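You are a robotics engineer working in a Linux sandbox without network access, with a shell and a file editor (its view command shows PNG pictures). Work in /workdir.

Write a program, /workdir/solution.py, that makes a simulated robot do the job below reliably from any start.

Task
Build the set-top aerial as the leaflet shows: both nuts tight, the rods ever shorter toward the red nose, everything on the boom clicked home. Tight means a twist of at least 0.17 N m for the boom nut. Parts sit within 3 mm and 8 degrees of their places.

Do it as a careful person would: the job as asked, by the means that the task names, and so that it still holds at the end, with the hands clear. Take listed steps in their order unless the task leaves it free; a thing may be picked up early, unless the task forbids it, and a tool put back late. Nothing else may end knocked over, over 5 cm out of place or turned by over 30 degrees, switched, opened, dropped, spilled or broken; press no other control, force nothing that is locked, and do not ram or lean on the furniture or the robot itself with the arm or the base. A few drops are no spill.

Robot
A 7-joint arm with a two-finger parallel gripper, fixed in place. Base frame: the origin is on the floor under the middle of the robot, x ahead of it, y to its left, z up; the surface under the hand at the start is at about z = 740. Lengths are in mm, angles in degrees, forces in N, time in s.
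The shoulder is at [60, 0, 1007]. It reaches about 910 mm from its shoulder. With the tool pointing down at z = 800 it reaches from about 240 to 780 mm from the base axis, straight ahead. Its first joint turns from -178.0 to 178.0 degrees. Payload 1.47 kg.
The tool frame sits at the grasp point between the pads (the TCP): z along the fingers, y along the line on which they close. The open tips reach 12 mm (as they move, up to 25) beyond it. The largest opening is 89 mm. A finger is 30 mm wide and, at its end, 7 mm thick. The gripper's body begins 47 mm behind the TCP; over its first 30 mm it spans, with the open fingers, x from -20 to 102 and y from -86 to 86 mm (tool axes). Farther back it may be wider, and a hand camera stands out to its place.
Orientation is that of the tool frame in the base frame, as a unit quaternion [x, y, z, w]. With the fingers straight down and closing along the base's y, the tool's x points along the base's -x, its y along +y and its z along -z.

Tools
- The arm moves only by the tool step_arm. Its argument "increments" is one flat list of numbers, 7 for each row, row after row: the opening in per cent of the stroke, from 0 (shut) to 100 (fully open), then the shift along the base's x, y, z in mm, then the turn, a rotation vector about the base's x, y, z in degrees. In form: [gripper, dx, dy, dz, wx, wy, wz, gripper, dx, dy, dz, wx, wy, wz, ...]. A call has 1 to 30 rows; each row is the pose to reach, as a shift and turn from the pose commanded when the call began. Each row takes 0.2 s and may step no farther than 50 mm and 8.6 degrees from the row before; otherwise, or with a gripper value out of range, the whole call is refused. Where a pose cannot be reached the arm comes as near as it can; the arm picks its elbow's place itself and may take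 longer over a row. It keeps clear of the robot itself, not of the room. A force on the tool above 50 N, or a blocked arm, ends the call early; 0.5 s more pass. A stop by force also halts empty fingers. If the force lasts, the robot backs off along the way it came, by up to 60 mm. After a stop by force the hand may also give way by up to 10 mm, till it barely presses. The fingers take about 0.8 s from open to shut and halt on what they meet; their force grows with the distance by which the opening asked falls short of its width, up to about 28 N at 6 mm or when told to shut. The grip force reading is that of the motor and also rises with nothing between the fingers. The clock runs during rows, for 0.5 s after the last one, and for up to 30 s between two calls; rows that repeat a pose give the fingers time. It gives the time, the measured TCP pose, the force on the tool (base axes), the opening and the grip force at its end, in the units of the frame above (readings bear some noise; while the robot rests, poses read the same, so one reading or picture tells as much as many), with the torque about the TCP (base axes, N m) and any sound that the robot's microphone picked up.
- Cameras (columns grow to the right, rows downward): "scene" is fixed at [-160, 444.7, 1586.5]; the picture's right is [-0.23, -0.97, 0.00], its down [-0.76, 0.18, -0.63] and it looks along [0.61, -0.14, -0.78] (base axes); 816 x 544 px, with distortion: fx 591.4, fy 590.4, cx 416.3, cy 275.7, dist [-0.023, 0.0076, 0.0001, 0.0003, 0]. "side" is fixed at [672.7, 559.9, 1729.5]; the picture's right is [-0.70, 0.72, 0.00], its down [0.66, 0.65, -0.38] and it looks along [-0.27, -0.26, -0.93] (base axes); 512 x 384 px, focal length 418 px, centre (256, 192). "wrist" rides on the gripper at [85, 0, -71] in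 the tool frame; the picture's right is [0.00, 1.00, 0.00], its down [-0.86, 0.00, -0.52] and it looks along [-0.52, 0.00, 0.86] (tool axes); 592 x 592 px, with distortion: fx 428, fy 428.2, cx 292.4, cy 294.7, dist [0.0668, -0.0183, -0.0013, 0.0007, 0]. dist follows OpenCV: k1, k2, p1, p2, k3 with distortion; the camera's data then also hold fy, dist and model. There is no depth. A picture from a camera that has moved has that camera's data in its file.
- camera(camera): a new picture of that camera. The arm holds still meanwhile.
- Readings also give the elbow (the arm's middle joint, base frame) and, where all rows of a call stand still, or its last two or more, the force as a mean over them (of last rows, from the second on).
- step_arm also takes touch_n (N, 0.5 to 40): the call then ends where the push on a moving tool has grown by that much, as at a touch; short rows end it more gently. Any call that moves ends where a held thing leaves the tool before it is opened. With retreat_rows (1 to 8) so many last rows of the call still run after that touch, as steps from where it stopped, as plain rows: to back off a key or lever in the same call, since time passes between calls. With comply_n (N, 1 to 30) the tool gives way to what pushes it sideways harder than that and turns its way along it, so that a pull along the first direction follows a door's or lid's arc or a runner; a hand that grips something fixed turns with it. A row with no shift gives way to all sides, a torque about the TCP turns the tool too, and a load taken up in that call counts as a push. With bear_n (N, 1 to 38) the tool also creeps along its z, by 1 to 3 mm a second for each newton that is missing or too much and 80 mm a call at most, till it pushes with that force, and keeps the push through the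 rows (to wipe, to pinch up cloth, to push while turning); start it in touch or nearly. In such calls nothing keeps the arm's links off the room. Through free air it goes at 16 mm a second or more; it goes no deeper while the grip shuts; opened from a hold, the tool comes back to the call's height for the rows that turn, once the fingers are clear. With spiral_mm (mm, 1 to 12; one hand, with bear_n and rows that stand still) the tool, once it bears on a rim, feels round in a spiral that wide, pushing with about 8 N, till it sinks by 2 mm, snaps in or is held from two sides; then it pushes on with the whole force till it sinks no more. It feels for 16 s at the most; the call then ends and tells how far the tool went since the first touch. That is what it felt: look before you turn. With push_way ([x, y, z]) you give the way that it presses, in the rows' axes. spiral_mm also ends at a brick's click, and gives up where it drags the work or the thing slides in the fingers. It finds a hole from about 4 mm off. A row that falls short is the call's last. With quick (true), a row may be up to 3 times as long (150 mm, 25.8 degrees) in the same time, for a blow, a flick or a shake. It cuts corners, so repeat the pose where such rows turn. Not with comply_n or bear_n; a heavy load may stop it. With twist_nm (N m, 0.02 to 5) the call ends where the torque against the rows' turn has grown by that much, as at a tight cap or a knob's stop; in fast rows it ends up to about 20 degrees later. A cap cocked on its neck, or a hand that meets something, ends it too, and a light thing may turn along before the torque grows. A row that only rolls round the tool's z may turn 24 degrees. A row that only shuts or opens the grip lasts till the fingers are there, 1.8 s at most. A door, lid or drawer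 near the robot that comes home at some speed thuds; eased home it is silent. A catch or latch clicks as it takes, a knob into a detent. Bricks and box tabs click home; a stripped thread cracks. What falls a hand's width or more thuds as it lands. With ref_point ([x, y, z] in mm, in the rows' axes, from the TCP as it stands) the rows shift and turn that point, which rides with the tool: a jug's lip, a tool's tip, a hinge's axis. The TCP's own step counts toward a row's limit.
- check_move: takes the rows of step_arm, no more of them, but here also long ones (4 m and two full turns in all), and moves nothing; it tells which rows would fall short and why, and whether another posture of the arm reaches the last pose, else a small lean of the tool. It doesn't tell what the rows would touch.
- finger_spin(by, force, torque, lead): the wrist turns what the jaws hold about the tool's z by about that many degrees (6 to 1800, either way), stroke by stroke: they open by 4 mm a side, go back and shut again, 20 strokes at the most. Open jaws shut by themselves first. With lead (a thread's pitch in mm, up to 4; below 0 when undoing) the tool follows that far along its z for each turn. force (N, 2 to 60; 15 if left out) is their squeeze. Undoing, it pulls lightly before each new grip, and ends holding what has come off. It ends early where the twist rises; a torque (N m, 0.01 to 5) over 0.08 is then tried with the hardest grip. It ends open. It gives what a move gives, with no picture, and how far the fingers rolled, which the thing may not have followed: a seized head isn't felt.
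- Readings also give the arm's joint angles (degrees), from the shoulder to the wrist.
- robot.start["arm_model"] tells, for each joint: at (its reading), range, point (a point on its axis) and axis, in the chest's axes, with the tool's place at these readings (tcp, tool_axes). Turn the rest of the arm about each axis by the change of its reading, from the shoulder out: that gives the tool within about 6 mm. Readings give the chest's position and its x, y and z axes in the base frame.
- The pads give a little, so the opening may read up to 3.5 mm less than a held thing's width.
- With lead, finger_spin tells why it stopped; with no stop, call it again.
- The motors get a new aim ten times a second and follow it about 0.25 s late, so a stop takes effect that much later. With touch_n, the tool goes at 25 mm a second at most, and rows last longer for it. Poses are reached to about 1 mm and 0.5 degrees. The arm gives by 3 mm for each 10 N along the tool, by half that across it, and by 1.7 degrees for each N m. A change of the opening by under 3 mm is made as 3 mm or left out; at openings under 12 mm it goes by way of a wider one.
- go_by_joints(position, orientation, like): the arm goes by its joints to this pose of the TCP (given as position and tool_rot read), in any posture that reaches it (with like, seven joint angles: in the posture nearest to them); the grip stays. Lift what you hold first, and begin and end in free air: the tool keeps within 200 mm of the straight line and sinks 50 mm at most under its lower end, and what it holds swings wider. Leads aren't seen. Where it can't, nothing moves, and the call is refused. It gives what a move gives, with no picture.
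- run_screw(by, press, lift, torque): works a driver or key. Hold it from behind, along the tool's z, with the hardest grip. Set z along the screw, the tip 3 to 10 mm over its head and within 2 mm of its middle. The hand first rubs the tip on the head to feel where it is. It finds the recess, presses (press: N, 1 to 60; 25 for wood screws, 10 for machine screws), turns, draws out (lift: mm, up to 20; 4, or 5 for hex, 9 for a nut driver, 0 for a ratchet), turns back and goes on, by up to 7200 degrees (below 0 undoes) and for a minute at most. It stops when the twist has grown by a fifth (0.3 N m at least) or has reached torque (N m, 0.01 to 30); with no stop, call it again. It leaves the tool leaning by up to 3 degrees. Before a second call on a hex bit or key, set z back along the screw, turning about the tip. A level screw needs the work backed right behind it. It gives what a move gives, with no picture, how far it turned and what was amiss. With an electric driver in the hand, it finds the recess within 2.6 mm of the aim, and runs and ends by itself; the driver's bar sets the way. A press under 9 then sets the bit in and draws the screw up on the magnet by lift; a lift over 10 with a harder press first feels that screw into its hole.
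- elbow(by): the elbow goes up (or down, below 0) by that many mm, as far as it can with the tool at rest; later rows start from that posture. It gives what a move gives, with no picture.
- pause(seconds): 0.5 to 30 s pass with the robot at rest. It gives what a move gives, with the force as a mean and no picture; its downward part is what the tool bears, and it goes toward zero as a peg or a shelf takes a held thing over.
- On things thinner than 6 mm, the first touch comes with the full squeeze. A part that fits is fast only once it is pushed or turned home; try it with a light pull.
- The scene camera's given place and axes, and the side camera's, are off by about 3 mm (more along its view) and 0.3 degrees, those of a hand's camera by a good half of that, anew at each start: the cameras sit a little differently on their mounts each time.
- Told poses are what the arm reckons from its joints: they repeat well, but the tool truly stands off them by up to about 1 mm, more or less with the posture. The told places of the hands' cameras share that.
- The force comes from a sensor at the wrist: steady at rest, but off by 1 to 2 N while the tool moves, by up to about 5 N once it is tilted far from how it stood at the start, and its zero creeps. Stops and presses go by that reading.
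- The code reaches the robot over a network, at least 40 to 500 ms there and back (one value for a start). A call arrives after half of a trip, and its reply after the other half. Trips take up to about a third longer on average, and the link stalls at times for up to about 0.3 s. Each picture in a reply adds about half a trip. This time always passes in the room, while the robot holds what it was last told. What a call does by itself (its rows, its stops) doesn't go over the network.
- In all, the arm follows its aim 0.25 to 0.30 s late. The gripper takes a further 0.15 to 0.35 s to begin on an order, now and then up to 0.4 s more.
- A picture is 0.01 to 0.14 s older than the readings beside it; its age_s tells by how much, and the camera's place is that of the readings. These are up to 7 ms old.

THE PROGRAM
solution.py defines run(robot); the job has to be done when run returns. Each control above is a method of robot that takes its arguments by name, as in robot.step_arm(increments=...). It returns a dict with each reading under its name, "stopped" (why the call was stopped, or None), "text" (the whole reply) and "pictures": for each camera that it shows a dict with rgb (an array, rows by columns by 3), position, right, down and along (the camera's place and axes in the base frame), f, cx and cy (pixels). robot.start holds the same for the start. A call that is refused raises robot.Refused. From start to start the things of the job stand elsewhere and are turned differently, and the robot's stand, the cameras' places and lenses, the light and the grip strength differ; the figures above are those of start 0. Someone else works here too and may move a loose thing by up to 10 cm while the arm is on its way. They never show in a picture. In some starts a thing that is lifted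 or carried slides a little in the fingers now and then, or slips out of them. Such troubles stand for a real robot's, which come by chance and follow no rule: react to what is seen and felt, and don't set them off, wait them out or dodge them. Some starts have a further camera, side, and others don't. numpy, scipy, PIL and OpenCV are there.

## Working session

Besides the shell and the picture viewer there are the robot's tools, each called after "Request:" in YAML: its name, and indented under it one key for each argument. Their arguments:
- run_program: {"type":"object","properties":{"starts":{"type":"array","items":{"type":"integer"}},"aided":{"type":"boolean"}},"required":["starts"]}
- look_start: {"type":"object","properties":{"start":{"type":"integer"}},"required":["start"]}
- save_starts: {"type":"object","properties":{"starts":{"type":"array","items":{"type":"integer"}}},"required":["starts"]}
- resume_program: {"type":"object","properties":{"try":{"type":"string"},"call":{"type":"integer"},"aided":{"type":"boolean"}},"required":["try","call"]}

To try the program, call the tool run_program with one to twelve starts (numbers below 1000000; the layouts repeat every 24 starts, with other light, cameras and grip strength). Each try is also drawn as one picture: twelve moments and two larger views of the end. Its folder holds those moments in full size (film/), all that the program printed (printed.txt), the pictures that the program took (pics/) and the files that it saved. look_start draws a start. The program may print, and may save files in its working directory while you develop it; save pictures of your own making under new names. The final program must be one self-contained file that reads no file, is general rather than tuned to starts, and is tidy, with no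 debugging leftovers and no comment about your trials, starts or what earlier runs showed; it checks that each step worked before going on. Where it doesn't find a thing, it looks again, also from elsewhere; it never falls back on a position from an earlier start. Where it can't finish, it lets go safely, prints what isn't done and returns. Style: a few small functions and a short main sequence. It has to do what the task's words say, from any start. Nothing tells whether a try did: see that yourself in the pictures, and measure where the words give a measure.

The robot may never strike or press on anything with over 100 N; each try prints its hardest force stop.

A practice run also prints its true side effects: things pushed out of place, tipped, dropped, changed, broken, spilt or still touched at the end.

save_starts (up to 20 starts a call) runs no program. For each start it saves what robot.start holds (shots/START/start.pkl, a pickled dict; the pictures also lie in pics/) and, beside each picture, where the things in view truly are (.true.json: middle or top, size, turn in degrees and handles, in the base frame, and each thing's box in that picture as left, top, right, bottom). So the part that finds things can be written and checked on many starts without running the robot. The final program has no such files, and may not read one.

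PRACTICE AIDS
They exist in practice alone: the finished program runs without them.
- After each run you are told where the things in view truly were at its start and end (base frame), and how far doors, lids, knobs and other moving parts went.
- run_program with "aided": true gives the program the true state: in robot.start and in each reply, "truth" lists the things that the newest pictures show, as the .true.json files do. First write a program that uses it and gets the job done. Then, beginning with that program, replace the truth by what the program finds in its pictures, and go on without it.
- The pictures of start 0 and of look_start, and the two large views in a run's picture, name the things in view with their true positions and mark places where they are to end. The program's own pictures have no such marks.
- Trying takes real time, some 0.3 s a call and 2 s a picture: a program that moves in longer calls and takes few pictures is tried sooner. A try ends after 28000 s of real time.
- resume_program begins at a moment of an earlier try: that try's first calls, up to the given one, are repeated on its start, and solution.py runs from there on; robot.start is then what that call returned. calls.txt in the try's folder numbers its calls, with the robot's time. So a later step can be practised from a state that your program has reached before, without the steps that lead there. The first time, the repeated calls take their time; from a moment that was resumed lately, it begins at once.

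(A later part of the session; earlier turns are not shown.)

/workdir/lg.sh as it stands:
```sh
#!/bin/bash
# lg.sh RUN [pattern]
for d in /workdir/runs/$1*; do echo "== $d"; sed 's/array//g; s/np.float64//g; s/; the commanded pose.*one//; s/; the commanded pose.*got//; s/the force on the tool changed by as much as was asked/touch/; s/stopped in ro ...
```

```bash
cd /workdir && ls runs/003_start0/pics | head -30 | tr '\n' ' '; python3 -c "
from PIL import Image
import glob
for f in ['v/a.png','v/b.png','v/c.png']: print(f,Image.open(f).size)
im=Image.open('start0/pics/000_scene.png'); print(im.size)
im=Image.open('runs/052_start171/pics/'+sorted(__import__('os').listdir('runs/052_start171/pics'))[1]); print(im.size)
"; ls runs/052_start171/pics | head -24 | tr '\n' ' '
```

```text
000_scene.json 000_scene.png 000_side.json 000_side.png 000_wrist.json 000_wrist.png 002_wrist.json 002_wrist.png 004_wrist.json 004_wrist.png 006_wrist.json 006_wrist.png 009_wrist.json 009_wrist.png 011_wrist.json 011_wrist.png 013_wrist.json 013_wrist.png 015_wrist.json 015_wrist.png v/a.png (2000, 500)
v/b.png (1500, 1000)
v/c.png (1600, 800)
(816, 544)
(816, 544)
000_scene.json 000_scene.png 000_side.json 000_side.png 000_wrist.json 000_wrist.png 003_wrist.json 003_wrist.png 006_wrist.json 006_wrist.png 008_wrist.json 008_wrist.png 011_wrist.json 011_wrist.png 015_wrist.json 015_wrist.png 018_wrist.json 018_wrist.png 022_wrist.json 022_wrist.png 025_wrist.json 025_wrist.png 029_wrist.json 029_wrist.png 
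```

View /workdir/v/a.png

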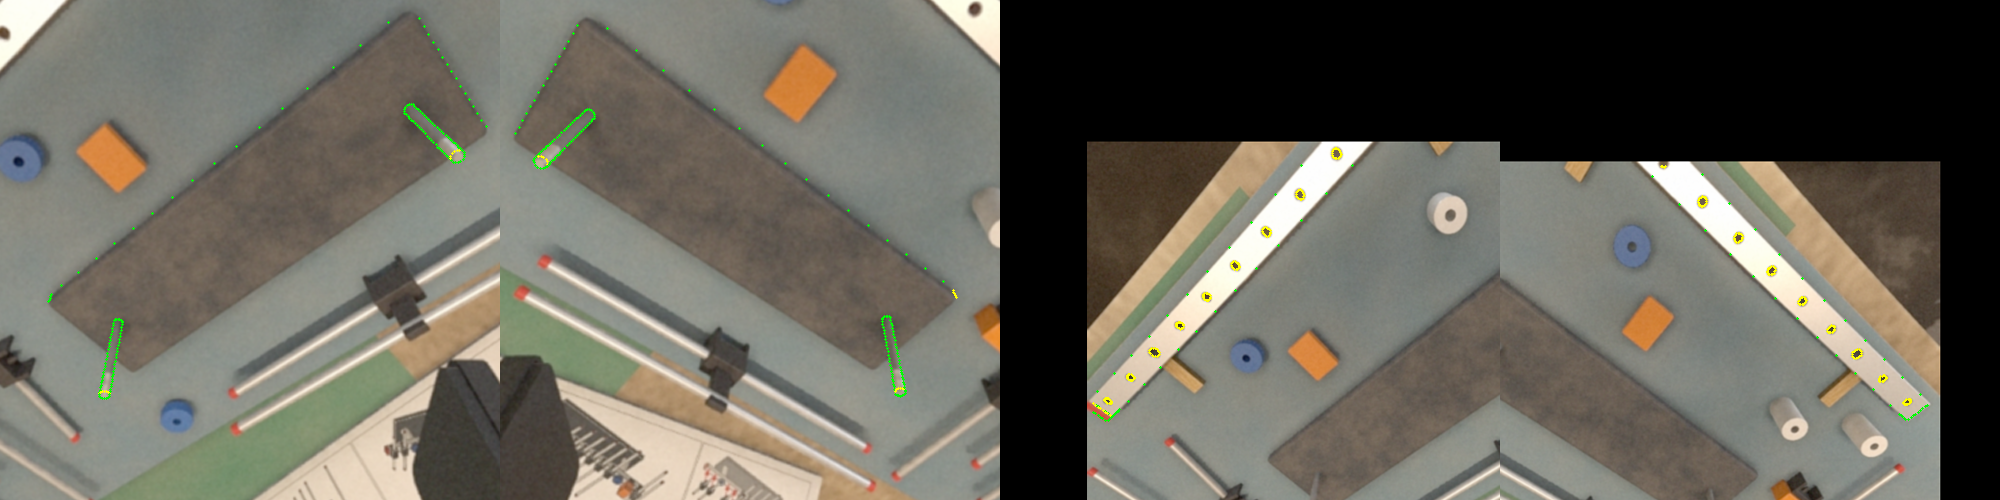

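```bash
cd /workdir && python3 -c "
from PIL import Image
import glob
fs=sorted(glob.glob('runs/003_start0/pics/0*_wrist.png'))[1:]
o=Image.new('RGB',(4*400,800))
for i,f in enumerate(fs[:8]): o.paste(Image.open(f).resize((400,400)),(i%4*400,i//4*400))
o.save('v/leaf.png'); print(fs)"
```

```text
['runs/003_start0/pics/002_wrist.png', 'runs/003_start0/pics/004_wrist.png', 'runs/003_start0/pics/006_wrist.png', 'runs/003_start0/pics/009_wrist.png', 'runs/003_start0/pics/011_wrist.png', 'runs/003_start0/pics/013_wrist.png', 'runs/003_start0/pics/015_wrist.png']
```

View /workdir/v/leaf.png

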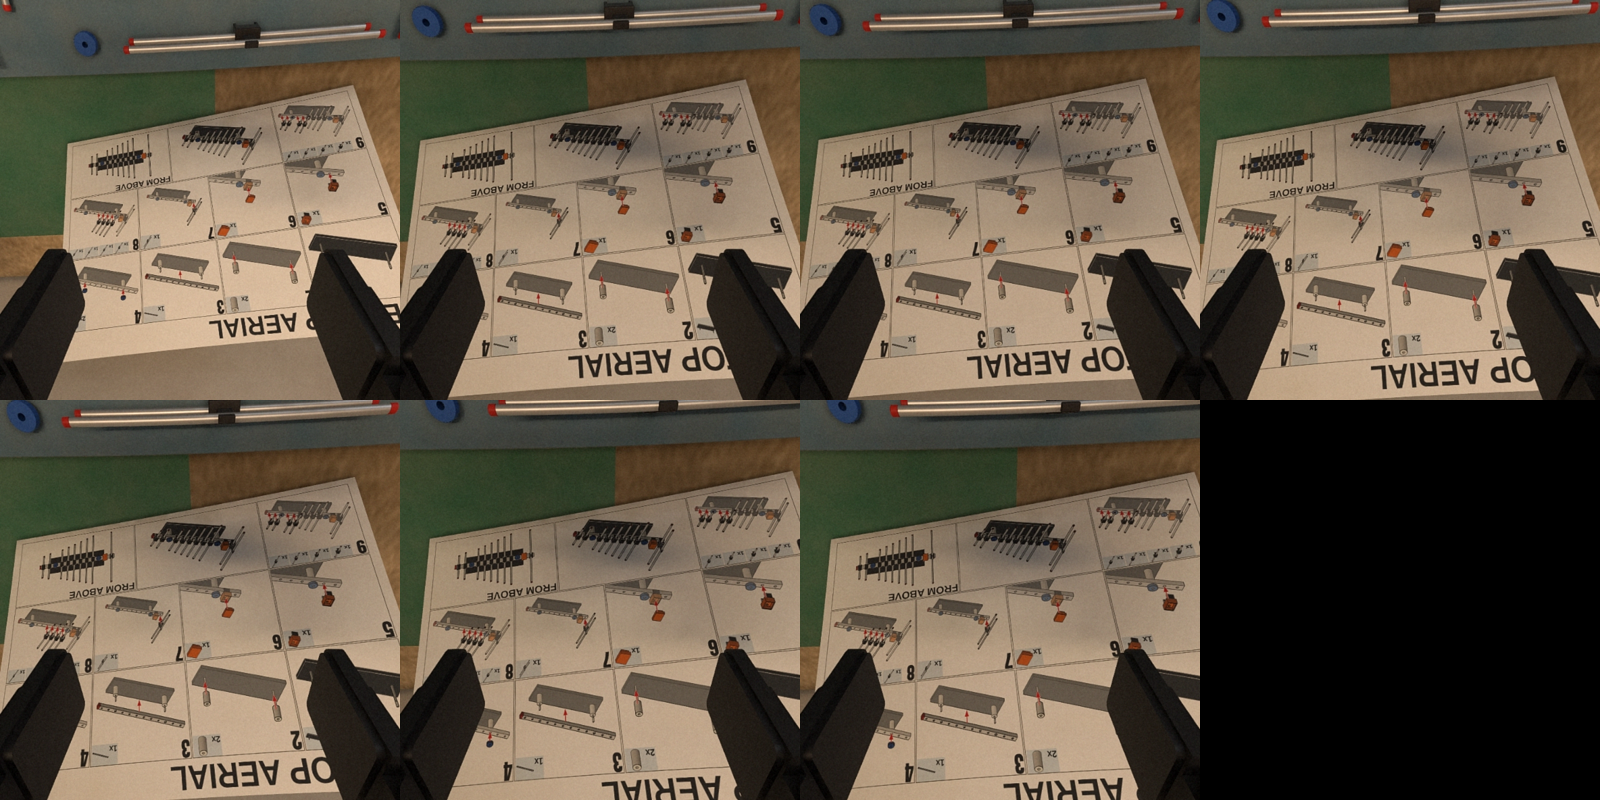

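```bash
cd /workdir && sed -n 1,48p src/a_geometry.py && echo "exec(open('/workdir/dev.py').read())" > solution.py
```

```text
"""Builds the set-top aerial: pillars, boom, nuts, terminal box, lid, reflector, rods.

Parts are found by colour and measured by fitting their shapes to the edges in the hand camera's
pictures. Lengths are in mm, angles in degrees; poses are 4 x 4 matrices in the base frame.
"""
import collections
import contextlib
import functools
import itertools

import cv2
import numpy as np
from scipy.spatial import cKDTree
from scipy.spatial.distance import cdist
from scipy.spatial.transform import Rotation

X, Y, Z = np.eye(3)


class Setback(Exception):
    """A step went wrong; it can be tried again after a new look."""


class GiveUp(Exception):
    """The job cannot be finished."""


# ---------------------------------------------------------------- poses

def shift(*offset):
    pose = np.eye(4)
    pose[:3, 3] = np.ravel(offset)
    return pose


def turn(axis, degrees=1.0):
    pose = np.eye(4)
    pose[:3, :3] = cv2.Rodrigues(np.radians(degrees) * np.asarray(axis, float))[0]
    return pose


def inv(pose):
    return np.linalg.inv(pose)


def carry(pose, points):
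    return np.asarray(points, float) @ pose[:3, :3].T + pose[:3, 3]
```

Request:
run_program:
  starts: [181,182,183,184,185,186,187,188,189,190,191,192]
  aided: true

```text
start 181: the program ran to its end; ended at 1155 s after 494 calls; force stops 0; side effects: none; picture: runs/053_start181/film.png
truly, at the start (base frame, mm): aerial boom middle [296.0, 364.0, 763.0], turned -45.0 degrees; boom pillar middle [307.0, 419.0, 768.0], turned 168.0 degrees; boom pillar middle [211.0, 369.0, 760.0], turned -14.0 degrees; boom nut middle [375.0, 347.0, 754.0], turned 38.0 degrees; boom nut middle [552.0, 459.0, 754.0], turned 76.0 degrees; aerial rod middle [576.0, 280.0, 760.0], turned -45.0 degrees; aerial rod middle [235.0, 620.0, 760.0], turned -45.0 degrees; aerial rod middle [630.0, 226.0, 760.0], turned -45.0 degrees; aerial rod middle [181.0, 674.0, 760.0], turned -45.0 degrees; aerial rod middle [549.0, 306.0, 760.0], turned -45.0 degrees; aerial rod middle [155.0, 701.0, 760.0], turned -45.0 degrees; aerial rod middle [208.0, 647.0, 760.0], turned -45.0 degrees; aerial rod middle [603.0, 253.0, 760.0], turned -45.0 degrees; twin-rod reflector middle [434.0, 597.0, 779.0], turned 39.0 degrees; terminal box middle [296.0, 305.0, 760.0], turned -147.0 degrees; terminal box lid middle [362.0, 388.0, 755.0], turned -45.0 degrees
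truly, at the end (base frame, mm): aerial boom middle [399.0, 468.0, 809.0], turned -44.0 degrees; boom pillar middle [318.0, 548.0, 782.0], turned 176.0 degrees; boom pillar middle [478.0, 393.0, 782.0], turned -32.0 degrees; boom nut middle [478.0, 393.0, 822.0], turned 49.0 degrees; boom nut middle [318.0, 547.0, 822.0], turned 30.0 degrees; aerial rod middle [340.0, 526.0, 818.0], turned -44.0 degrees; aerial rod middle [363.0, 504.0, 818.0], turned -44.0 degrees; aerial rod middle [385.0, 481.0, 818.0], turned -44.0 degrees; aerial rod middle [408.0, 459.0, 818.0], turned -44.0 degrees; aerial rod middle [431.0, 437.0, 818.0], turned -43.0 degrees; aerial rod middle [454.0, 415.0, 818.0], turned -44.0 degrees; aerial rod middle [500.0, 370.0, 818.0], turned -44.0 degrees; aerial rod middle [523.0, 348.0, 818.0], turned -44.0 degrees; twin-rod reflector middle [272.0, 591.0, 837.0], turned -43.0 degrees; terminal box middle [295.0, 569.0, 822.0], turned 136.0 degrees; terminal box lid middle [295.0, 569.0, 839.0], turned -42.0 degrees
The aerial is built.

start 182: the program ran to its end; ended at 1288 s after 593 calls; force stops 0; side effects: none; picture: runs/053_start182/film.png
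truly, at the start (base frame, mm): aerial boom middle [296.0, 364.0, 763.0], turned -45.0 degrees; boom pillar middle [304.0, 605.0, 768.0], turned -63.0 degrees; boom pillar middle [276.0, 474.0, 768.0], turned -45.0 degrees; boom nut middle [396.0, 332.0, 754.0], turned 48.0 degrees; boom nut middle [537.0, 438.0, 754.0], turned 30.0 degrees; aerial rod middle [576.0, 280.0, 760.0], turned -45.0 degrees; aerial rod middle [235.0, 620.0, 760.0], turned -45.0 degrees; aerial rod middle [659.0, 216.0, 757.0], turned -46.0 degrees; aerial rod middle [181.0, 674.0, 760.0], turned -45.0 degrees; aerial rod middle [560.0, 344.0, 757.0], turned -61.0 degrees; aerial rod middle [155.0, 701.0, 760.0], turned -45.0 degrees; aerial rod middle [208.0, 647.0, 760.0], turned -45.0 degrees; aerial rod middle [603.0, 253.0, 760.0], turned -45.0 degrees; twin-rod reflector middle [435.0, 569.0, 779.0], turned 45.0 degrees; terminal box middle [313.0, 405.0, 760.0], turned -64.0 degrees; terminal box lid middle [362.0, 388.0, 755.0], turned -45.0 degrees
truly, at the end (base frame, mm): aerial boom middle [400.0, 470.0, 809.0], turned -45.0 degrees; boom pillar middle [478.0, 393.0, 782.0], turned -89.0 degrees; boom pillar middle [321.0, 550.0, 782.0], turned -45.0 degrees; boom nut middle [478.0, 393.0, 822.0], turned 121.0 degrees; boom nut middle [321.0, 550.0, 822.0], turned 92.0 degrees; aerial rod middle [341.0, 528.0, 818.0], turned -45.0 degrees; aerial rod middle [364.0, 506.0, 818.0], turned -45.0 degrees; aerial rod middle [387.0, 483.0, 818.0], turned -45.0 degrees; aerial rod middle [409.0, 461.0, 818.0], turned -45.0 degrees; aerial rod middle [432.0, 438.0, 818.0], turned -45.0 degrees; aerial rod middle [455.0, 416.0, 818.0], turned -45.0 degrees; aerial rod middle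 [500.0, 370.0, 818.0], turned -45.0 degrees; aerial rod middle [523.0, 348.0, 818.0], turned -45.0 degrees; twin-rod reflector middle [275.0, 595.0, 837.0], turned -45.0 degrees; terminal box middle [297.0, 572.0, 822.0], turned 135.0 degrees; terminal box lid middle [297.0, 572.0, 839.0], turned -44.0 degrees
The aerial is built.

start 183: the program ran to its end; ended at 1436 s after 611 calls; force stops 0; side effects: none; picture: runs/053_start183/film.png
truly, at the start (base frame, mm): aerial boom middle [261.0, 329.0, 763.0], turned -45.0 degrees; boom pillar middle [251.0, 552.0, 768.0], turned 84.0 degrees; boom pillar middle [96.0, 580.0, 768.0], turned -129.0 degrees; boom nut middle [545.0, 377.0, 754.0], turned -100.0 degrees; boom nut middle [468.0, 286.0, 754.0], turned -129.0 degrees; aerial rod middle [541.0, 244.0, 760.0], turned -45.0 degrees; aerial rod middle [200.0, 585.0, 760.0], turned -45.0 degrees; aerial rod middle [595.0, 190.0, 760.0], turned -45.0 degrees; aerial rod middle [139.0, 738.0, 749.0], turned -51.0 degrees; aerial rod middle [514.0, 271.0, 760.0], turned -45.0 degrees; aerial rod middle [155.0, 701.0, 757.0], turned -47.0 degrees; aerial rod middle [128.0, 559.0, 757.0], turned 128.0 degrees; aerial rod middle [568.0, 217.0, 760.0], turned -45.0 degrees; twin-rod reflector middle [399.0, 534.0, 779.0], turned 45.0 degrees; terminal box middle [286.0, 393.0, 764.0], turned -45.0 degrees; terminal box lid middle [318.0, 327.0, 755.0], turned 52.0 degrees
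truly, at the end (base frame, mm): aerial boom middle [367.0, 435.0, 809.0], turned -45.0 degrees; boom pillar middle [444.0, 358.0, 782.0], turned 48.0 degrees; boom pillar middle [286.0, 514.0, 782.0], turned -159.0 degrees; boom nut middle [286.0, 514.0, 822.0], turned -137.0 degrees; boom nut middle [443.0, 357.0, 822.0], turned -29.0 degrees; aerial rod middle [308.0, 493.0, 818.0], turned -45.0 degrees; aerial rod middle [331.0, 471.0, 818.0], turned -45.0 degrees; aerial rod middle [354.0, 448.0, 818.0], turned -45.0 degrees; aerial rod middle [376.0, 425.0, 818.0], turned -45.0 degrees; aerial rod middle [399.0, 403.0, 818.0], turned 135.0 degrees; aerial rod middle [422.0, 380.0, 818.0], turned 135.0 degrees; aerial rod middle [467.0, 335.0, 818.0], turned 135.0 degrees; aerial rod middle [490.0, 312.0, 818.0], turned -45.0 degrees; twin-rod reflector middle [242.0, 560.0, 837.0], turned 135.0 degrees; terminal box middle [264.0, 537.0, 822.0], turned -45.0 degrees; terminal box lid middle [264.0, 537.0, 839.0], turned 135.0 degrees
The aerial is built.

start 184: the program ran to its end; ended at 1098 s after 507 calls; force stops 0; side effects: none; picture: runs/053_start184/film.png
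truly, at the start (base frame, mm): aerial boom middle [402.0, 258.0, 763.0], turned -45.0 degrees; boom pillar middle [243.0, 472.0, 768.0], turned -161.0 degrees; boom pillar middle [387.0, 506.0, 768.0], turned -50.0 degrees; boom nut middle [509.0, 241.0, 754.0], turned -45.0 degrees; boom nut middle [586.0, 210.0, 754.0], turned 150.0 degrees; aerial rod middle [682.0, 174.0, 760.0], turned -45.0 degrees; aerial rod middle [341.0, 514.0, 760.0], turned -45.0 degrees; aerial rod middle [732.0, 43.0, 749.0], turned 142.0 degrees; aerial rod middle [288.0, 568.0, 760.0], turned -45.0 degrees; aerial rod middle [655.0, 200.0, 760.0], turned -45.0 degrees; aerial rod middle [261.0, 595.0, 760.0], turned -45.0 degrees; aerial rod middle [314.0, 541.0, 760.0], turned -45.0 degrees; aerial rod middle [709.0, 147.0, 760.0], turned -45.0 degrees; twin-rod reflector middle [541.0, 463.0, 779.0], turned 45.0 degrees; terminal box middle [428.0, 322.0, 764.0], turned -45.0 degrees; terminal box lid middle [674.0, 328.0, 755.0], turned -67.0 degrees
truly, at the end (base frame, mm): aerial boom middle [507.0, 364.0, 809.0], turned -45.0 degrees; boom pillar middle [428.0, 443.0, 782.0], turned 177.0 degrees; boom pillar middle [584.0, 286.0, 782.0], turned -81.0 degrees; boom nut middle [584.0, 286.0, 822.0], turned -74.0 degrees; boom nut middle [427.0, 443.0, 822.0], turned -153.0 degrees; aerial rod middle [448.0, 423.0, 818.0], turned -45.0 degrees; aerial rod middle [471.0, 400.0, 818.0], turned -45.0 degrees; aerial rod middle [493.0, 377.0, 818.0], turned -45.0 degrees; aerial rod middle [516.0, 355.0, 818.0], turned -45.0 degrees; aerial rod middle [538.0, 332.0, 818.0], turned 135.0 degrees; aerial rod middle [561.0, 309.0, 818.0], turned -45.0 degrees; aerial rod middle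 [606.0, 264.0, 818.0], turned -45.0 degrees; aerial rod middle [628.0, 241.0, 818.0], turned -45.0 degrees; twin-rod reflector middle [382.0, 490.0, 837.0], turned 135.0 degrees; terminal box middle [405.0, 467.0, 822.0], turned -45.0 degrees; terminal box lid middle [405.0, 467.0, 839.0], turned -45.0 degrees
The aerial is built.

start 185: the program ran to its end; ended at 1284 s after 582 calls; force stops 0; side effects: none; picture: runs/053_start185/film.png
truly, at the start (base frame, mm): aerial boom middle [402.0, 329.0, 763.0], turned -45.0 degrees; boom pillar middle [395.0, 579.0, 768.0], turned 116.0 degrees; boom pillar middle [399.0, 397.0, 768.0], turned 162.0 degrees; boom nut middle [509.0, 311.0, 754.0], turned -45.0 degrees; boom nut middle [665.0, 415.0, 754.0], turned -159.0 degrees; aerial rod middle [682.0, 244.0, 760.0], turned -45.0 degrees; aerial rod middle [341.0, 585.0, 760.0], turned -45.0 degrees; aerial rod middle [736.0, 191.0, 760.0], turned -45.0 degrees; aerial rod middle [288.0, 639.0, 760.0], turned -45.0 degrees; aerial rod middle [655.0, 271.0, 760.0], turned -45.0 degrees; aerial rod middle [261.0, 665.0, 760.0], turned -45.0 degrees; aerial rod middle [314.0, 612.0, 760.0], turned -45.0 degrees; aerial rod middle [709.0, 217.0, 760.0], turned -45.0 degrees; twin-rod reflector middle [556.0, 544.0, 779.0], turned 35.0 degrees; terminal box middle [341.0, 495.0, 760.0], turned -3.0 degrees; terminal box lid middle [433.0, 359.0, 755.0], turned -55.0 degrees
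truly, at the end (base frame, mm): aerial boom middle [507.0, 435.0, 809.0], turned -44.0 degrees; boom pillar middle [584.0, 358.0, 782.0], turned 77.0 degrees; boom pillar middle [426.0, 513.0, 782.0], turned 153.0 degrees; boom nut middle [426.0, 513.0, 822.0], turned -69.0 degrees; boom nut middle [584.0, 358.0, 822.0], turned 125.0 degrees; aerial rod middle [448.0, 493.0, 817.0], turned -45.0 degrees; aerial rod middle [471.0, 470.0, 818.0], turned -44.0 degrees; aerial rod middle [493.0, 448.0, 818.0], turned -45.0 degrees; aerial rod middle [516.0, 426.0, 818.0], turned -45.0 degrees; aerial rod middle [539.0, 403.0, 818.0], turned -44.0 degrees; aerial rod middle [562.0, 381.0, 818.0], turned -45.0 degrees; aerial rod middle [608.0, 336.0, 818.0], turned -44.0 degrees; aerial rod middle [631.0, 314.0, 818.0], turned -45.0 degrees; twin-rod reflector middle [381.0, 559.0, 837.0], turned -44.0 degrees; terminal box middle [404.0, 536.0, 822.0], turned 136.0 degrees; terminal box lid middle [404.0, 536.0, 839.0], turned -45.0 degrees
The aerial is built.

start 186: the program ran to its end; ended at 1481 s after 612 calls; force stops 0; side effects: none; picture: runs/053_start186/film.png
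truly, at the start (base frame, mm): aerial boom middle [332.0, 329.0, 763.0], turned -45.0 degrees; boom pillar middle [312.0, 542.0, 768.0], turned -47.0 degrees; boom pillar middle [336.0, 420.0, 768.0], turned 49.0 degrees; boom nut middle [322.0, 286.0, 754.0], turned 46.0 degrees; boom nut middle [377.0, 390.0, 754.0], turned -32.0 degrees; aerial rod middle [612.0, 244.0, 760.0], turned -45.0 degrees; aerial rod middle [271.0, 585.0, 760.0], turned -45.0 degrees; aerial rod middle [665.0, 190.0, 760.0], turned -45.0 degrees; aerial rod middle [261.0, 680.0, 757.0], turned 125.0 degrees; aerial rod middle [585.0, 271.0, 760.0], turned -45.0 degrees; aerial rod middle [190.0, 665.0, 760.0], turned -45.0 degrees; aerial rod middle [244.0, 612.0, 760.0], turned -45.0 degrees; aerial rod middle [638.0, 217.0, 760.0], turned -45.0 degrees; twin-rod reflector middle [470.0, 534.0, 779.0], turned 45.0 degrees; terminal box middle [384.0, 210.0, 759.0], turned -135.0 degrees; terminal box lid middle [588.0, 412.0, 755.0], turned -25.0 degrees
truly, at the end (base frame, mm): aerial boom middle [438.0, 434.0, 809.0], turned -45.0 degrees; boom pillar middle [514.0, 357.0, 782.0], turned -77.0 degrees; boom pillar middle [357.0, 514.0, 782.0], turned 42.0 degrees; boom nut middle [514.0, 357.0, 822.0], turned 13.0 degrees; boom nut middle [357.0, 514.0, 822.0], turned -95.0 degrees; aerial rod middle [379.0, 493.0, 818.0], turned -45.0 degrees; aerial rod middle [402.0, 470.0, 818.0], turned 135.0 degrees; aerial rod middle [424.0, 448.0, 818.0], turned -45.0 degrees; aerial rod middle [447.0, 425.0, 818.0], turned 135.0 degrees; aerial rod middle [470.0, 402.0, 818.0], turned -45.0 degrees; aerial rod middle [492.0, 380.0, 818.0], turned -45.0 degrees; aerial rod middle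 [537.0, 335.0, 818.0], turned -45.0 degrees; aerial rod middle [560.0, 312.0, 818.0], turned -45.0 degrees; twin-rod reflector middle [313.0, 560.0, 837.0], turned -45.0 degrees; terminal box middle [335.0, 537.0, 822.0], turned 135.0 degrees; terminal box lid middle [335.0, 537.0, 839.0], turned -45.0 degrees
The aerial is built.

start 187: the program ran to its end; ended at 1385 s after 634 calls; force stops 0; side effects: none; picture: runs/053_start187/film.png
truly, at the start (base frame, mm): aerial boom middle [402.0, 329.0, 763.0], turned -45.0 degrees; boom pillar middle [378.0, 405.0, 768.0], turned 135.0 degrees; boom pillar middle [226.0, 528.0, 768.0], turned -74.0 degrees; boom nut middle [696.0, 373.0, 754.0], turned 17.0 degrees; boom nut middle [620.0, 312.0, 754.0], turned -170.0 degrees; aerial rod middle [682.0, 244.0, 760.0], turned -45.0 degrees; aerial rod middle [341.0, 585.0, 760.0], turned -45.0 degrees; aerial rod middle [741.0, 171.0, 757.0], turned -49.0 degrees; aerial rod middle [288.0, 639.0, 760.0], turned -45.0 degrees; aerial rod middle [655.0, 271.0, 760.0], turned -45.0 degrees; aerial rod middle [204.0, 615.0, 757.0], turned -49.0 degrees; aerial rod middle [314.0, 612.0, 760.0], turned -45.0 degrees; aerial rod middle [709.0, 217.0, 760.0], turned -45.0 degrees; twin-rod reflector middle [541.0, 534.0, 779.0], turned 45.0 degrees; terminal box middle [428.0, 393.0, 764.0], turned -45.0 degrees; terminal box lid middle [462.0, 326.0, 755.0], turned 61.0 degrees
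truly, at the end (base frame, mm): aerial boom middle [507.0, 433.0, 809.0], turned -45.0 degrees; boom pillar middle [427.0, 514.0, 782.0], turned 146.0 degrees; boom pillar middle [583.0, 356.0, 782.0], turned -107.0 degrees; boom nut middle [583.0, 356.0, 822.0], turned -63.0 degrees; boom nut middle [428.0, 514.0, 822.0], turned 118.0 degrees; aerial rod middle [449.0, 492.0, 818.0], turned -46.0 degrees; aerial rod middle [471.0, 470.0, 818.0], turned -45.0 degrees; aerial rod middle [494.0, 447.0, 818.0], turned 135.0 degrees; aerial rod middle [516.0, 424.0, 818.0], turned -45.0 degrees; aerial rod middle [539.0, 401.0, 818.0], turned -45.0 degrees; aerial rod middle [562.0, 379.0, 818.0], turned 135.0 degrees; aerial rod middle [607.0, 333.0, 818.0], turned -45.0 degrees; aerial rod middle [629.0, 311.0, 818.0], turned -45.0 degrees; twin-rod reflector middle [383.0, 559.0, 837.0], turned 135.0 degrees; terminal box middle [405.0, 536.0, 822.0], turned -45.0 degrees; terminal box lid middle [405.0, 536.0, 839.0], turned 135.0 degrees
The aerial is built.

start 188: the program ran to its end; ended at 1063 s after 493 calls; force stops 0; side effects: none; picture: runs/053_start188/film.png
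truly, at the start (base frame, mm): aerial boom middle [332.0, 329.0, 763.0], turned -45.0 degrees; boom pillar middle [319.0, 446.0, 768.0], turned -179.0 degrees; boom pillar middle [352.0, 591.0, 768.0], turned -90.0 degrees; boom nut middle [361.0, 373.0, 754.0], turned 67.0 degrees; boom nut middle [572.0, 316.0, 754.0], turned 111.0 degrees; aerial rod middle [612.0, 244.0, 760.0], turned -45.0 degrees; aerial rod middle [271.0, 585.0, 760.0], turned -45.0 degrees; aerial rod middle [665.0, 190.0, 760.0], turned -45.0 degrees; aerial rod middle [217.0, 639.0, 760.0], turned -45.0 degrees; aerial rod middle [585.0, 271.0, 760.0], turned -45.0 degrees; aerial rod middle [190.0, 665.0, 760.0], turned -45.0 degrees; aerial rod middle [244.0, 612.0, 760.0], turned -45.0 degrees; aerial rod middle [638.0, 217.0, 760.0], turned -45.0 degrees; twin-rod reflector middle [470.0, 534.0, 779.0], turned 45.0 degrees; terminal box middle [192.0, 395.0, 755.0], turned -138.0 degrees; terminal box lid middle [397.0, 352.0, 755.0], turned -45.0 degrees
truly, at the end (base frame, mm): aerial boom middle [437.0, 433.0, 809.0], turned -45.0 degrees; boom pillar middle [514.0, 357.0, 782.0], turned 152.0 degrees; boom pillar middle [356.0, 514.0, 782.0], turned -90.0 degrees; boom nut middle [514.0, 356.0, 822.0], turned 59.0 degrees; boom nut middle [357.0, 513.0, 822.0], turned 75.0 degrees; aerial rod middle [378.0, 492.0, 818.0], turned -45.0 degrees; aerial rod middle [401.0, 469.0, 818.0], turned 135.0 degrees; aerial rod middle [424.0, 446.0, 818.0], turned -45.0 degrees; aerial rod middle [446.0, 424.0, 818.0], turned -45.0 degrees; aerial rod middle [469.0, 401.0, 818.0], turned -45.0 degrees; aerial rod middle [491.0, 378.0, 818.0], turned -45.0 degrees; aerial rod middle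 [537.0, 333.0, 818.0], turned -45.0 degrees; aerial rod middle [559.0, 310.0, 818.0], turned -45.0 degrees; twin-rod reflector middle [312.0, 558.0, 837.0], turned -45.0 degrees; terminal box middle [335.0, 535.0, 822.0], turned 135.0 degrees; terminal box lid middle [335.0, 535.0, 839.0], turned -45.0 degrees
The aerial is built.

start 189: the program ran to its end; ended at 1397 s after 584 calls; force stops 0; side effects: none; picture: runs/053_start189/film.png
truly, at the start (base frame, mm): aerial boom middle [332.0, 258.0, 763.0], turned -45.0 degrees; boom pillar middle [292.0, 462.0, 768.0], turned 59.0 degrees; boom pillar middle [329.0, 374.0, 768.0], turned -171.0 degrees; boom nut middle [612.0, 355.0, 754.0], turned 107.0 degrees; boom nut middle [529.0, 224.0, 754.0], turned 151.0 degrees; aerial rod middle [612.0, 173.0, 760.0], turned -45.0 degrees; aerial rod middle [271.0, 514.0, 760.0], turned -45.0 degrees; aerial rod middle [665.0, 120.0, 760.0], turned -45.0 degrees; aerial rod middle [217.0, 568.0, 760.0], turned -45.0 degrees; aerial rod middle [585.0, 200.0, 760.0], turned -45.0 degrees; aerial rod middle [156.0, 568.0, 757.0], turned 130.0 degrees; aerial rod middle [244.0, 541.0, 760.0], turned -45.0 degrees; aerial rod middle [638.0, 147.0, 760.0], turned -45.0 degrees; twin-rod reflector middle [470.0, 463.0, 779.0], turned 45.0 degrees; terminal box middle [357.0, 322.0, 764.0], turned -45.0 degrees; terminal box lid middle [397.0, 282.0, 755.0], turned -45.0 degrees
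truly, at the end (base frame, mm): aerial boom middle [436.0, 364.0, 809.0], turned -45.0 degrees; boom pillar middle [514.0, 287.0, 782.0], turned 27.0 degrees; boom pillar middle [356.0, 444.0, 782.0], turned -178.0 degrees; boom nut middle [356.0, 444.0, 822.0], turned 80.0 degrees; boom nut middle [514.0, 287.0, 822.0], turned 100.0 degrees; aerial rod middle [377.0, 423.0, 818.0], turned -45.0 degrees; aerial rod middle [400.0, 400.0, 818.0], turned -45.0 degrees; aerial rod middle [423.0, 378.0, 818.0], turned -45.0 degrees; aerial rod middle [445.0, 355.0, 818.0], turned -45.0 degrees; aerial rod middle [468.0, 333.0, 818.0], turned -45.0 degrees; aerial rod middle [491.0, 310.0, 818.0], turned 135.0 degrees; aerial rod middle [536.0, 265.0, 818.0], turned -45.0 degrees; aerial rod middle [559.0, 242.0, 818.0], turned -45.0 degrees; twin-rod reflector middle [311.0, 489.0, 837.0], turned -45.0 degrees; terminal box middle [333.0, 467.0, 822.0], turned -45.0 degrees; terminal box lid middle [333.0, 467.0, 839.0], turned -45.0 degrees
The aerial is built.

start 190: the program ran to its end; ended at 1280 s after 577 calls; force stops 0; side effects: none; picture: runs/053_start190/film.png
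truly, at the start (base frame, mm): aerial boom middle [373.0, 230.0, 763.0], turned 133.0 degrees; boom pillar middle [341.0, 460.0, 768.0], turned 64.0 degrees; boom pillar middle [370.0, 307.0, 768.0], turned -170.0 degrees; boom nut middle [568.0, 113.0, 754.0], turned -166.0 degrees; boom nut middle [516.0, 163.0, 754.0], turned -45.0 degrees; aerial rod middle [647.0, 138.0, 760.0], turned -45.0 degrees; aerial rod middle [306.0, 479.0, 760.0], turned -45.0 degrees; aerial rod middle [701.0, 84.0, 760.0], turned -45.0 degrees; aerial rod middle [252.0, 533.0, 760.0], turned -45.0 degrees; aerial rod middle [636.0, 223.0, 757.0], turned 131.0 degrees; aerial rod middle [183.0, 587.0, 750.0], turned -159.0 degrees; aerial rod middle [279.0, 506.0, 760.0], turned -45.0 degrees; aerial rod middle [674.0, 111.0, 760.0], turned -45.0 degrees; twin-rod reflector middle [505.0, 428.0, 779.0], turned 45.0 degrees; terminal box middle [289.0, 229.0, 755.0], turned -135.0 degrees; terminal box lid middle [433.0, 246.0, 755.0], turned -45.0 degrees
truly, at the end (base frame, mm): aerial boom middle [472.0, 327.0, 809.0], turned -46.0 degrees; boom pillar middle [393.0, 408.0, 782.0], turned 60.0 degrees; boom pillar middle [549.0, 250.0, 782.0], turned 178.0 degrees; boom nut middle [392.0, 407.0, 822.0], turned 170.0 degrees; boom nut middle [549.0, 250.0, 822.0], turned -61.0 degrees; aerial rod middle [414.0, 386.0, 818.0], turned -46.0 degrees; aerial rod middle [437.0, 364.0, 818.0], turned -45.0 degrees; aerial rod middle [459.0, 341.0, 818.0], turned -46.0 degrees; aerial rod middle [481.0, 318.0, 818.0], turned -45.0 degrees; aerial rod middle [504.0, 295.0, 818.0], turned -46.0 degrees; aerial rod middle [526.0, 272.0, 818.0], turned 134.0 degrees; aerial rod middle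 [571.0, 226.0, 818.0], turned -46.0 degrees; aerial rod middle [593.0, 204.0, 818.0], turned -45.0 degrees; twin-rod reflector middle [348.0, 454.0, 837.0], turned 134.0 degrees; terminal box middle [371.0, 431.0, 822.0], turned 134.0 degrees; terminal box lid middle [371.0, 431.0, 839.0], turned -47.0 degrees
The aerial is built.

start 191: the program ran to its end; ended at 1376 s after 635 calls; force stops 0; side effects: none; picture: runs/053_start191/film.png
truly, at the start (base frame, mm): aerial boom middle [367.0, 223.0, 763.0], turned -45.0 degrees; boom pillar middle [365.0, 599.0, 768.0], turned -35.0 degrees; boom pillar middle [344.0, 304.0, 768.0], turned 81.0 degrees; boom nut middle [693.0, 266.0, 754.0], turned 154.0 degrees; boom nut middle [617.0, 291.0, 754.0], turned -175.0 degrees; aerial rod middle [647.0, 138.0, 760.0], turned -45.0 degrees; aerial rod middle [306.0, 479.0, 760.0], turned -45.0 degrees; aerial rod middle [701.0, 84.0, 760.0], turned -45.0 degrees; aerial rod middle [252.0, 533.0, 760.0], turned -45.0 degrees; aerial rod middle [620.0, 165.0, 760.0], turned -45.0 degrees; aerial rod middle [225.0, 559.0, 760.0], turned -45.0 degrees; aerial rod middle [279.0, 506.0, 760.0], turned -45.0 degrees; aerial rod middle [674.0, 111.0, 760.0], turned -45.0 degrees; twin-rod reflector middle [505.0, 428.0, 779.0], turned 45.0 degrees; terminal box middle [392.0, 287.0, 764.0], turned -45.0 degrees; terminal box lid middle [515.0, 61.0, 755.0], turned -37.0 degrees
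truly, at the end (base frame, mm): aerial boom middle [472.0, 328.0, 809.0], turned -45.0 degrees; boom pillar middle [549.0, 251.0, 782.0], turned -76.0 degrees; boom pillar middle [392.0, 407.0, 782.0], turned 78.0 degrees; boom nut middle [549.0, 251.0, 822.0], turned 161.0 degrees; boom nut middle [392.0, 407.0, 822.0], turned -146.0 degrees; aerial rod middle [413.0, 387.0, 818.0], turned -45.0 degrees; aerial rod middle [436.0, 364.0, 818.0], turned 135.0 degrees; aerial rod middle [459.0, 342.0, 818.0], turned -45.0 degrees; aerial rod middle [481.0, 319.0, 818.0], turned -45.0 degrees; aerial rod middle [504.0, 297.0, 818.0], turned -45.0 degrees; aerial rod middle [527.0, 274.0, 818.0], turned -45.0 degrees; aerial rod middle [572.0, 229.0, 818.0], turned -45.0 degrees; aerial rod middle [595.0, 206.0, 818.0], turned 135.0 degrees; twin-rod reflector middle [347.0, 453.0, 837.0], turned 135.0 degrees; terminal box middle [370.0, 431.0, 822.0], turned -45.0 degrees; terminal box lid middle [370.0, 431.0, 839.0], turned -46.0 degrees
The aerial is built.

start 192: the program ran to its end; ended at 1543 s after 689 calls; force stops 0; side effects: none; picture: runs/053_start192/film.png
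truly, at the start (base frame, mm): aerial boom middle [358.0, 275.0, 763.0], turned -45.0 degrees; boom pillar middle [261.0, 426.0, 768.0], turned 43.0 degrees; boom pillar middle [324.0, 404.0, 768.0], turned 44.0 degrees; boom nut middle [642.0, 367.0, 754.0], turned -160.0 degrees; boom nut middle [438.0, 264.0, 754.0], turned -132.0 degrees; aerial rod middle [647.0, 209.0, 760.0], turned -45.0 degrees; aerial rod middle [306.0, 550.0, 760.0], turned -45.0 degrees; aerial rod middle [701.0, 155.0, 760.0], turned -45.0 degrees; aerial rod middle [252.0, 603.0, 760.0], turned -45.0 degrees; aerial rod middle [594.0, 242.0, 757.0], turned -57.0 degrees; aerial rod middle [225.0, 630.0, 760.0], turned -45.0 degrees; aerial rod middle [279.0, 576.0, 760.0], turned -45.0 degrees; aerial rod middle [674.0, 182.0, 760.0], turned -45.0 degrees; twin-rod reflector middle [505.0, 499.0, 779.0], turned 45.0 degrees; terminal box middle [307.0, 493.0, 760.0], turned -138.0 degrees; terminal box lid middle [433.0, 317.0, 755.0], turned -45.0 degrees
truly, at the end (base frame, mm): aerial boom middle [464.0, 397.0, 809.0], turned -42.0 degrees; boom pillar middle [546.0, 324.0, 782.0], turned 3.0 degrees; boom pillar middle [381.0, 474.0, 782.0], turned 45.0 degrees; boom nut middle [545.0, 324.0, 822.0], turned -89.0 degrees; boom nut middle [381.0, 474.0, 822.0], turned -145.0 degrees; aerial rod middle [403.0, 453.0, 818.0], turned -43.0 degrees; aerial rod middle [426.0, 431.0, 818.0], turned 138.0 degrees; aerial rod middle [450.0, 410.0, 818.0], turned -42.0 degrees; aerial rod middle [474.0, 388.0, 818.0], turned -43.0 degrees; aerial rod middle [497.0, 367.0, 818.0], turned 137.0 degrees; aerial rod middle [521.0, 345.0, 818.0], turned -42.0 degrees; aerial rod middle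 [568.0, 302.0, 818.0], turned -42.0 degrees; aerial rod middle [592.0, 280.0, 818.0], turned -43.0 degrees; twin-rod reflector middle [333.0, 516.0, 837.0], turned -42.0 degrees; terminal box middle [357.0, 495.0, 822.0], turned 137.0 degrees; terminal box lid middle [357.0, 495.0, 839.0], turned -42.0 degrees
The aerial is built.
```

```bash
cd /workdir && cp v/sol_d.py solution.py && ./lg.sh 053 "SETBACK|no way|secure|pop|Trace|detect.*NONE|met |pressed False|done rod 120|aerial " 110; for d in runs/053_*; do grep -c "spin.*twist" $d/log.txt; done | tr '\n' ' '
```

```text
== /workdir/runs/053_start181
[1153|493] done rod 120 11
== /workdir/runs/053_start182
[477|165] SETBACK nut the fingers missed it None
[775|260] SETBACK lid something lies in the way None
[1287|592] done rod 120 11
== /workdir/runs/053_start183
[944|344] no way rod 200 u-367 v84 z1 tilt90
[1434|610] done rod 120 11
== /workdir/runs/053_start184
[1097|506] done rod 120 11
== /workdir/runs/053_start185
 <356 step_arm> pop [446.4, 337.1, 865.0] [0.1, -0.1, 0.1] [0.01, 0.02, -0.02] 18.0 
[1007|405] SETBACK rod 200 something lies in the way None
[1109|464] SETBACK rod 180 something lies in the way None
[1283|581] done rod 120 11
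== /workdir/runs/053_start186
[1333|531] SETBACK rod 140 the hand was stopped on its way row 4: the held thing left the tool
[1479|611] done rod 120 11
== /workdir/runs/053_start187
[820|279] SETBACK reflector it did not come away freely row 5: the held thing left the tool
[976|380] SETBACK rod 220 something lies in the way None
[1320|595] SETBACK rod 120 the rod 120 is not where it should be None
[1383|633] done rod 120 11
== /workdir/runs/053_start188
[201|87] SETBACK boom the nut is not where it should be None
[1062|492] done rod 120 11
== /workdir/runs/053_start189
[702|200] SETBACK box the hand was stopped on its way row 5: touch
[1395|583] done rod 120 11
== /workdir/runs/053_start190
[1038|425] SETBACK rod 180 it did not come away freely row 5: the held thing left the tool
[1176|506] SETBACK rod 160 the hand was stopped on its way row 13: the held thing left the tool
[1278|576] done rod 120 11
== /workdir/runs/053_start191
[846|326] SETBACK rod 200 something lies in the way None
[875|341] SETBACK rod 200 the rod 200 is not where it should be None
[994|413] SETBACK rod 180 the hand was stopped on its way row 4: the held thing left the tool
[1249|565] SETBACK rod 120 the hand was stopped on its way row 5: the held thing left the tool
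[1374|634] done rod 120 11
== /workdir/runs/053_start192
[224|102] SETBACK boom the fingers missed it None
[362|161] SETBACK nut the hand was stopped on its way row 2: touch
[371|166] SETBACK nut the nut is not where it should be None
[406|181] aerial 0.44 [-6.4 -2.6 0. ]
[665|242] SETBACK nut something lies in the way None
[1091|392] SETBACK lid something lies in the way None
[1542|688] done rod 120 11
2 2 2 2 2 2 2 2 2 2 2 2 
```

```bash
cd /workdir && grep -B14 -A12 "<356 step_arm> pop" runs/053_start185/log.txt | cut -c1-170; echo; grep -B14 -A5 "row 2: touch" runs/053_start192/log.txt | cut -c1-170; echo; grep -B8 -A4 "row 5: touch" runs/053_start189/log.txt | cut -c1-170
```

```text
[897|330] sight boom 0.63 [-0.13  0.38  0.  ] [ 0.   -0.   -0.05]
[899|331] miss [-0.85  0.31  0.    0.09 -0.21 -0.11]
[901|333] lowered 10.7 [ 0.17 -0.38] [ 0.2 -0.4  0.7]
[902|334] lowered 10.7 [ 0.1  -0.31] [ 0.  -0.4  0.8]
[906|335] spiral stopped in row 5: it sank and bears again, or is held from two sides; the commanded pose is now the measured one [-1.0, -2.4, -9.6]
[907|336] lowered 0.7 [-1.61  0.8 ] [ 0.1 -0.5  1. ]
  <341 step_arm> snap [448.0, 491.5, 849.7] [-1.5, -2.5, 18.5] [-0.15, 0.13, -0.02] 18.0 
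[913|341] pressed True [-1.6 -2.1 18.3] [448.  491.5 849.7]
[914|342] home rod 260 [-2.03  0.52  0.37]
[918|345] sight rod 260 0.76 [ 0.38 -0.13  0.05] [-0.18  0.25  0.08]
[918|345] done rod 260 4
[923|349] sight rod 240 0.8 [ 0.84 -0.37  0.  ] [-0.   -0.   -0.23]
[923|349] clutter 0
[929|352] gripped rod 240 18.0 18 [-0.4  0.1 -0.3]
  <356 step_arm> pop [446.4, 337.1, 865.0] [0.1, -0.1, 0.1] [0.01, 0.02, -0.02] 18.0 
  <357 step_arm> snap [470.4, 470.0, 889.0] [-0.2, -0.6, -0.5] [0.08, -0.02, -0.01] 18.0 
[938|359] hold rod 240 firm (0.57, array([-1.19,  0.21, -0.05]), array([-0.,  0., -0.])) (0.68, array([-0.94,  0.21, -0.74]), array([-0. , -0.8, -0. ]))
[938|359] sight boom 0.56 [-0.13  0.39  0.  ] [ 0.    0.   -0.03]
[940|360] miss [0.63 0.18 0.   0.15 0.22 0.19]
[943|362] lowered 10.8 [0.91 0.04] [ 0.3 -0.4  0.6]
[944|363] lowered 10.8 [ 0.84 -0.03] [ 0.1 -0.2  0.8]
[950|364] spiral stopped in row 5: it sank and bears again, or is held from two sides; the commanded pose is now the measured one [-1.0, -2.8, -9.7]
[951|365] lowered 1.1 [-1.85  1.37] [ 0.  -0.2  1. ]
  <370 step_arm> snap [470.7, 469.3, 849.9] [-1.7, -1.8, 17.8] [-0.16, 0.13, -0.01] 18.0 
[956|370] pressed True [-2.  -1.3 17.6] [470.7 469.3 849.9]
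[958|371] home rod 240 [-2.13  0.94  0.33]
[961|374] sight rod 240 0.76 [ 0.76 -0.35  0.31] [-0.29  0.03  0.07]
```

```bash
cd /workdir && grep -B14 -A5 "^\[362|161\] SETBACK" runs/053_start192/log.txt | cut -c1-190; echo; grep -B8 -A4 "^\[702|200\] SETBACK" runs/053_start189/log.txt | cut -c1-190; echo; grep -E "^he|\] he " runs/053_start185/log.txt; grep -c "spiral" runs/05[23]_*/log.txt | tr '\n' ' ' | sed 's/runs.05._start//g; s/.log.txt//g'
```

```text
[298|139] gripped nut 24.8 24 [-0.5  0.9 -0.9]
[301|142] resync [-1.4 -0.1 -2.6] [ 0.1  0.3 -0.1] [ 0.1  0.  -1.6]
[302|143] resync still [-0.8  0.2 -0.7]
[306|146] hold nut firm (0.78, array([-1.02,  0.09, -0.05]), array([0., 0., 0.])) (0.75, array([-0.4 ,  0.09, -0.74]), array([0. , 0.4, 0. ]))
[306|146] sight boom 0.64 [0.28 1.24 0.  ] [0.   0.   0.01]
[307|147] miss [ 0.1  -0.44  0.    0.1   0.13 -0.13]
[308|148] lowered 14.9 [0.05 0.57] [0.1 0.  0.3]
[310|149] lowered 14.9 [-0.12  0.84] [ 0.1 -0.1  0.4]
[324|150] spiral stopped in row 5: it sank and bears again, or is held from two sides; the commanded pose is now the measured one [-12.7, 2.5, -14.8]
[325|151] lowered 0.2 [11.19  7.29] [-0.2  0.4  0.1]
[335|153] thread None [  6.6 -21.    6.8] [ 12.9 -15.9  -1.2]
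[338|156] pull True [-0.1 -2.7 -3.4] 0.39999999999997726
[339|157] home nut [  3.38 -12.2    0.33]
[361|160] spin 40.0 the grip shut on nothing [382.1, 475.8, 845.0]
[362|161] SETBACK nut the hand was stopped on its way stopped in row 2: the force on the tool changed by as much as was asked; the commanded pose now lies on the row's line, as far along as 
[369|165] sight nut 0.01 [0.84 0.15 0.  ] [0.   0.   0.05]
[371|166] SETBACK nut the nut is not where it should be None
[406|181] aerial 0.44 [-6.4 -2.6  0. ]
[406|181] detect nut 0.7 True u-103 v-45 z4 tilt180
[414|184] sight nut 0.83 [ 0.46 -0.27 -0.  ] [0.   0.   0.01]

[674|184] done nut 0
[684|188] sight box 0.69 [-0.3  -0.14  0.  ] [ 0.   -0.   -0.11]
[684|188] clutter 0
[690|191] gripped box 33.9 33.6 [-0.3  0.1  0. ]
[698|197] hold box slid (0.01, array([ 0.11, -0.05,  0.  ]), array([ 0., -0.,  0.])) (0.31, array([5.48, 0.07, 2.09]), array([-0. ,  1.1,  0. ]))
[698|197] sight boom 0.76 [0.02 0.02 0.  ] [-0.   -0.   -0.13]
[699|199] hold box firm (0.3, array([ 0.01,  0.03, -0.  ]), array([-0.,  0.,  0.])) (0.36, array([3.65, 0.14, 3.73]), array([-0. , 14.2,  0. ]))
[699|199] sight boom 0.77 [0.32 0.01 0.  ] [-0.   -0.   -0.03]
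[702|200] SETBACK box the hand was stopped on its way stopped in row 5: the force on the tool changed by as much as was asked; the commanded pose now lies on the row's line, as far along as 
[710|204] set down box [ 0.2 -0.1 10.2] stopped in row 9: the force on the tool changed by as much as was asked; the commanded pose now lies on the row's line, as far along as the tool got
[735|216] detect box 0.71 True u-18 v-59 z25 tilt0
[745|219] sight box 0.69 [-0.27  0.09  0.  ] [ 0.   -0.    0.16]
[745|219] clutter 0

[54|24] he [ 1.14  3.75 -1.82] [ 0.04 -0.13  0.21]
he [ 0.83  3.2  -1.36] [-0.03 -0.09  0.24] top 748.8090916605299 [360. 163.] 816
171:10 172:6 173:1 174:5 175:3 176:3 177:2 178:4 179:4 180:5 181:2 182:2 183:13 184:5 185:15 186:8 187:9 188:1 189:9 190:0 191:6 192:13 
```

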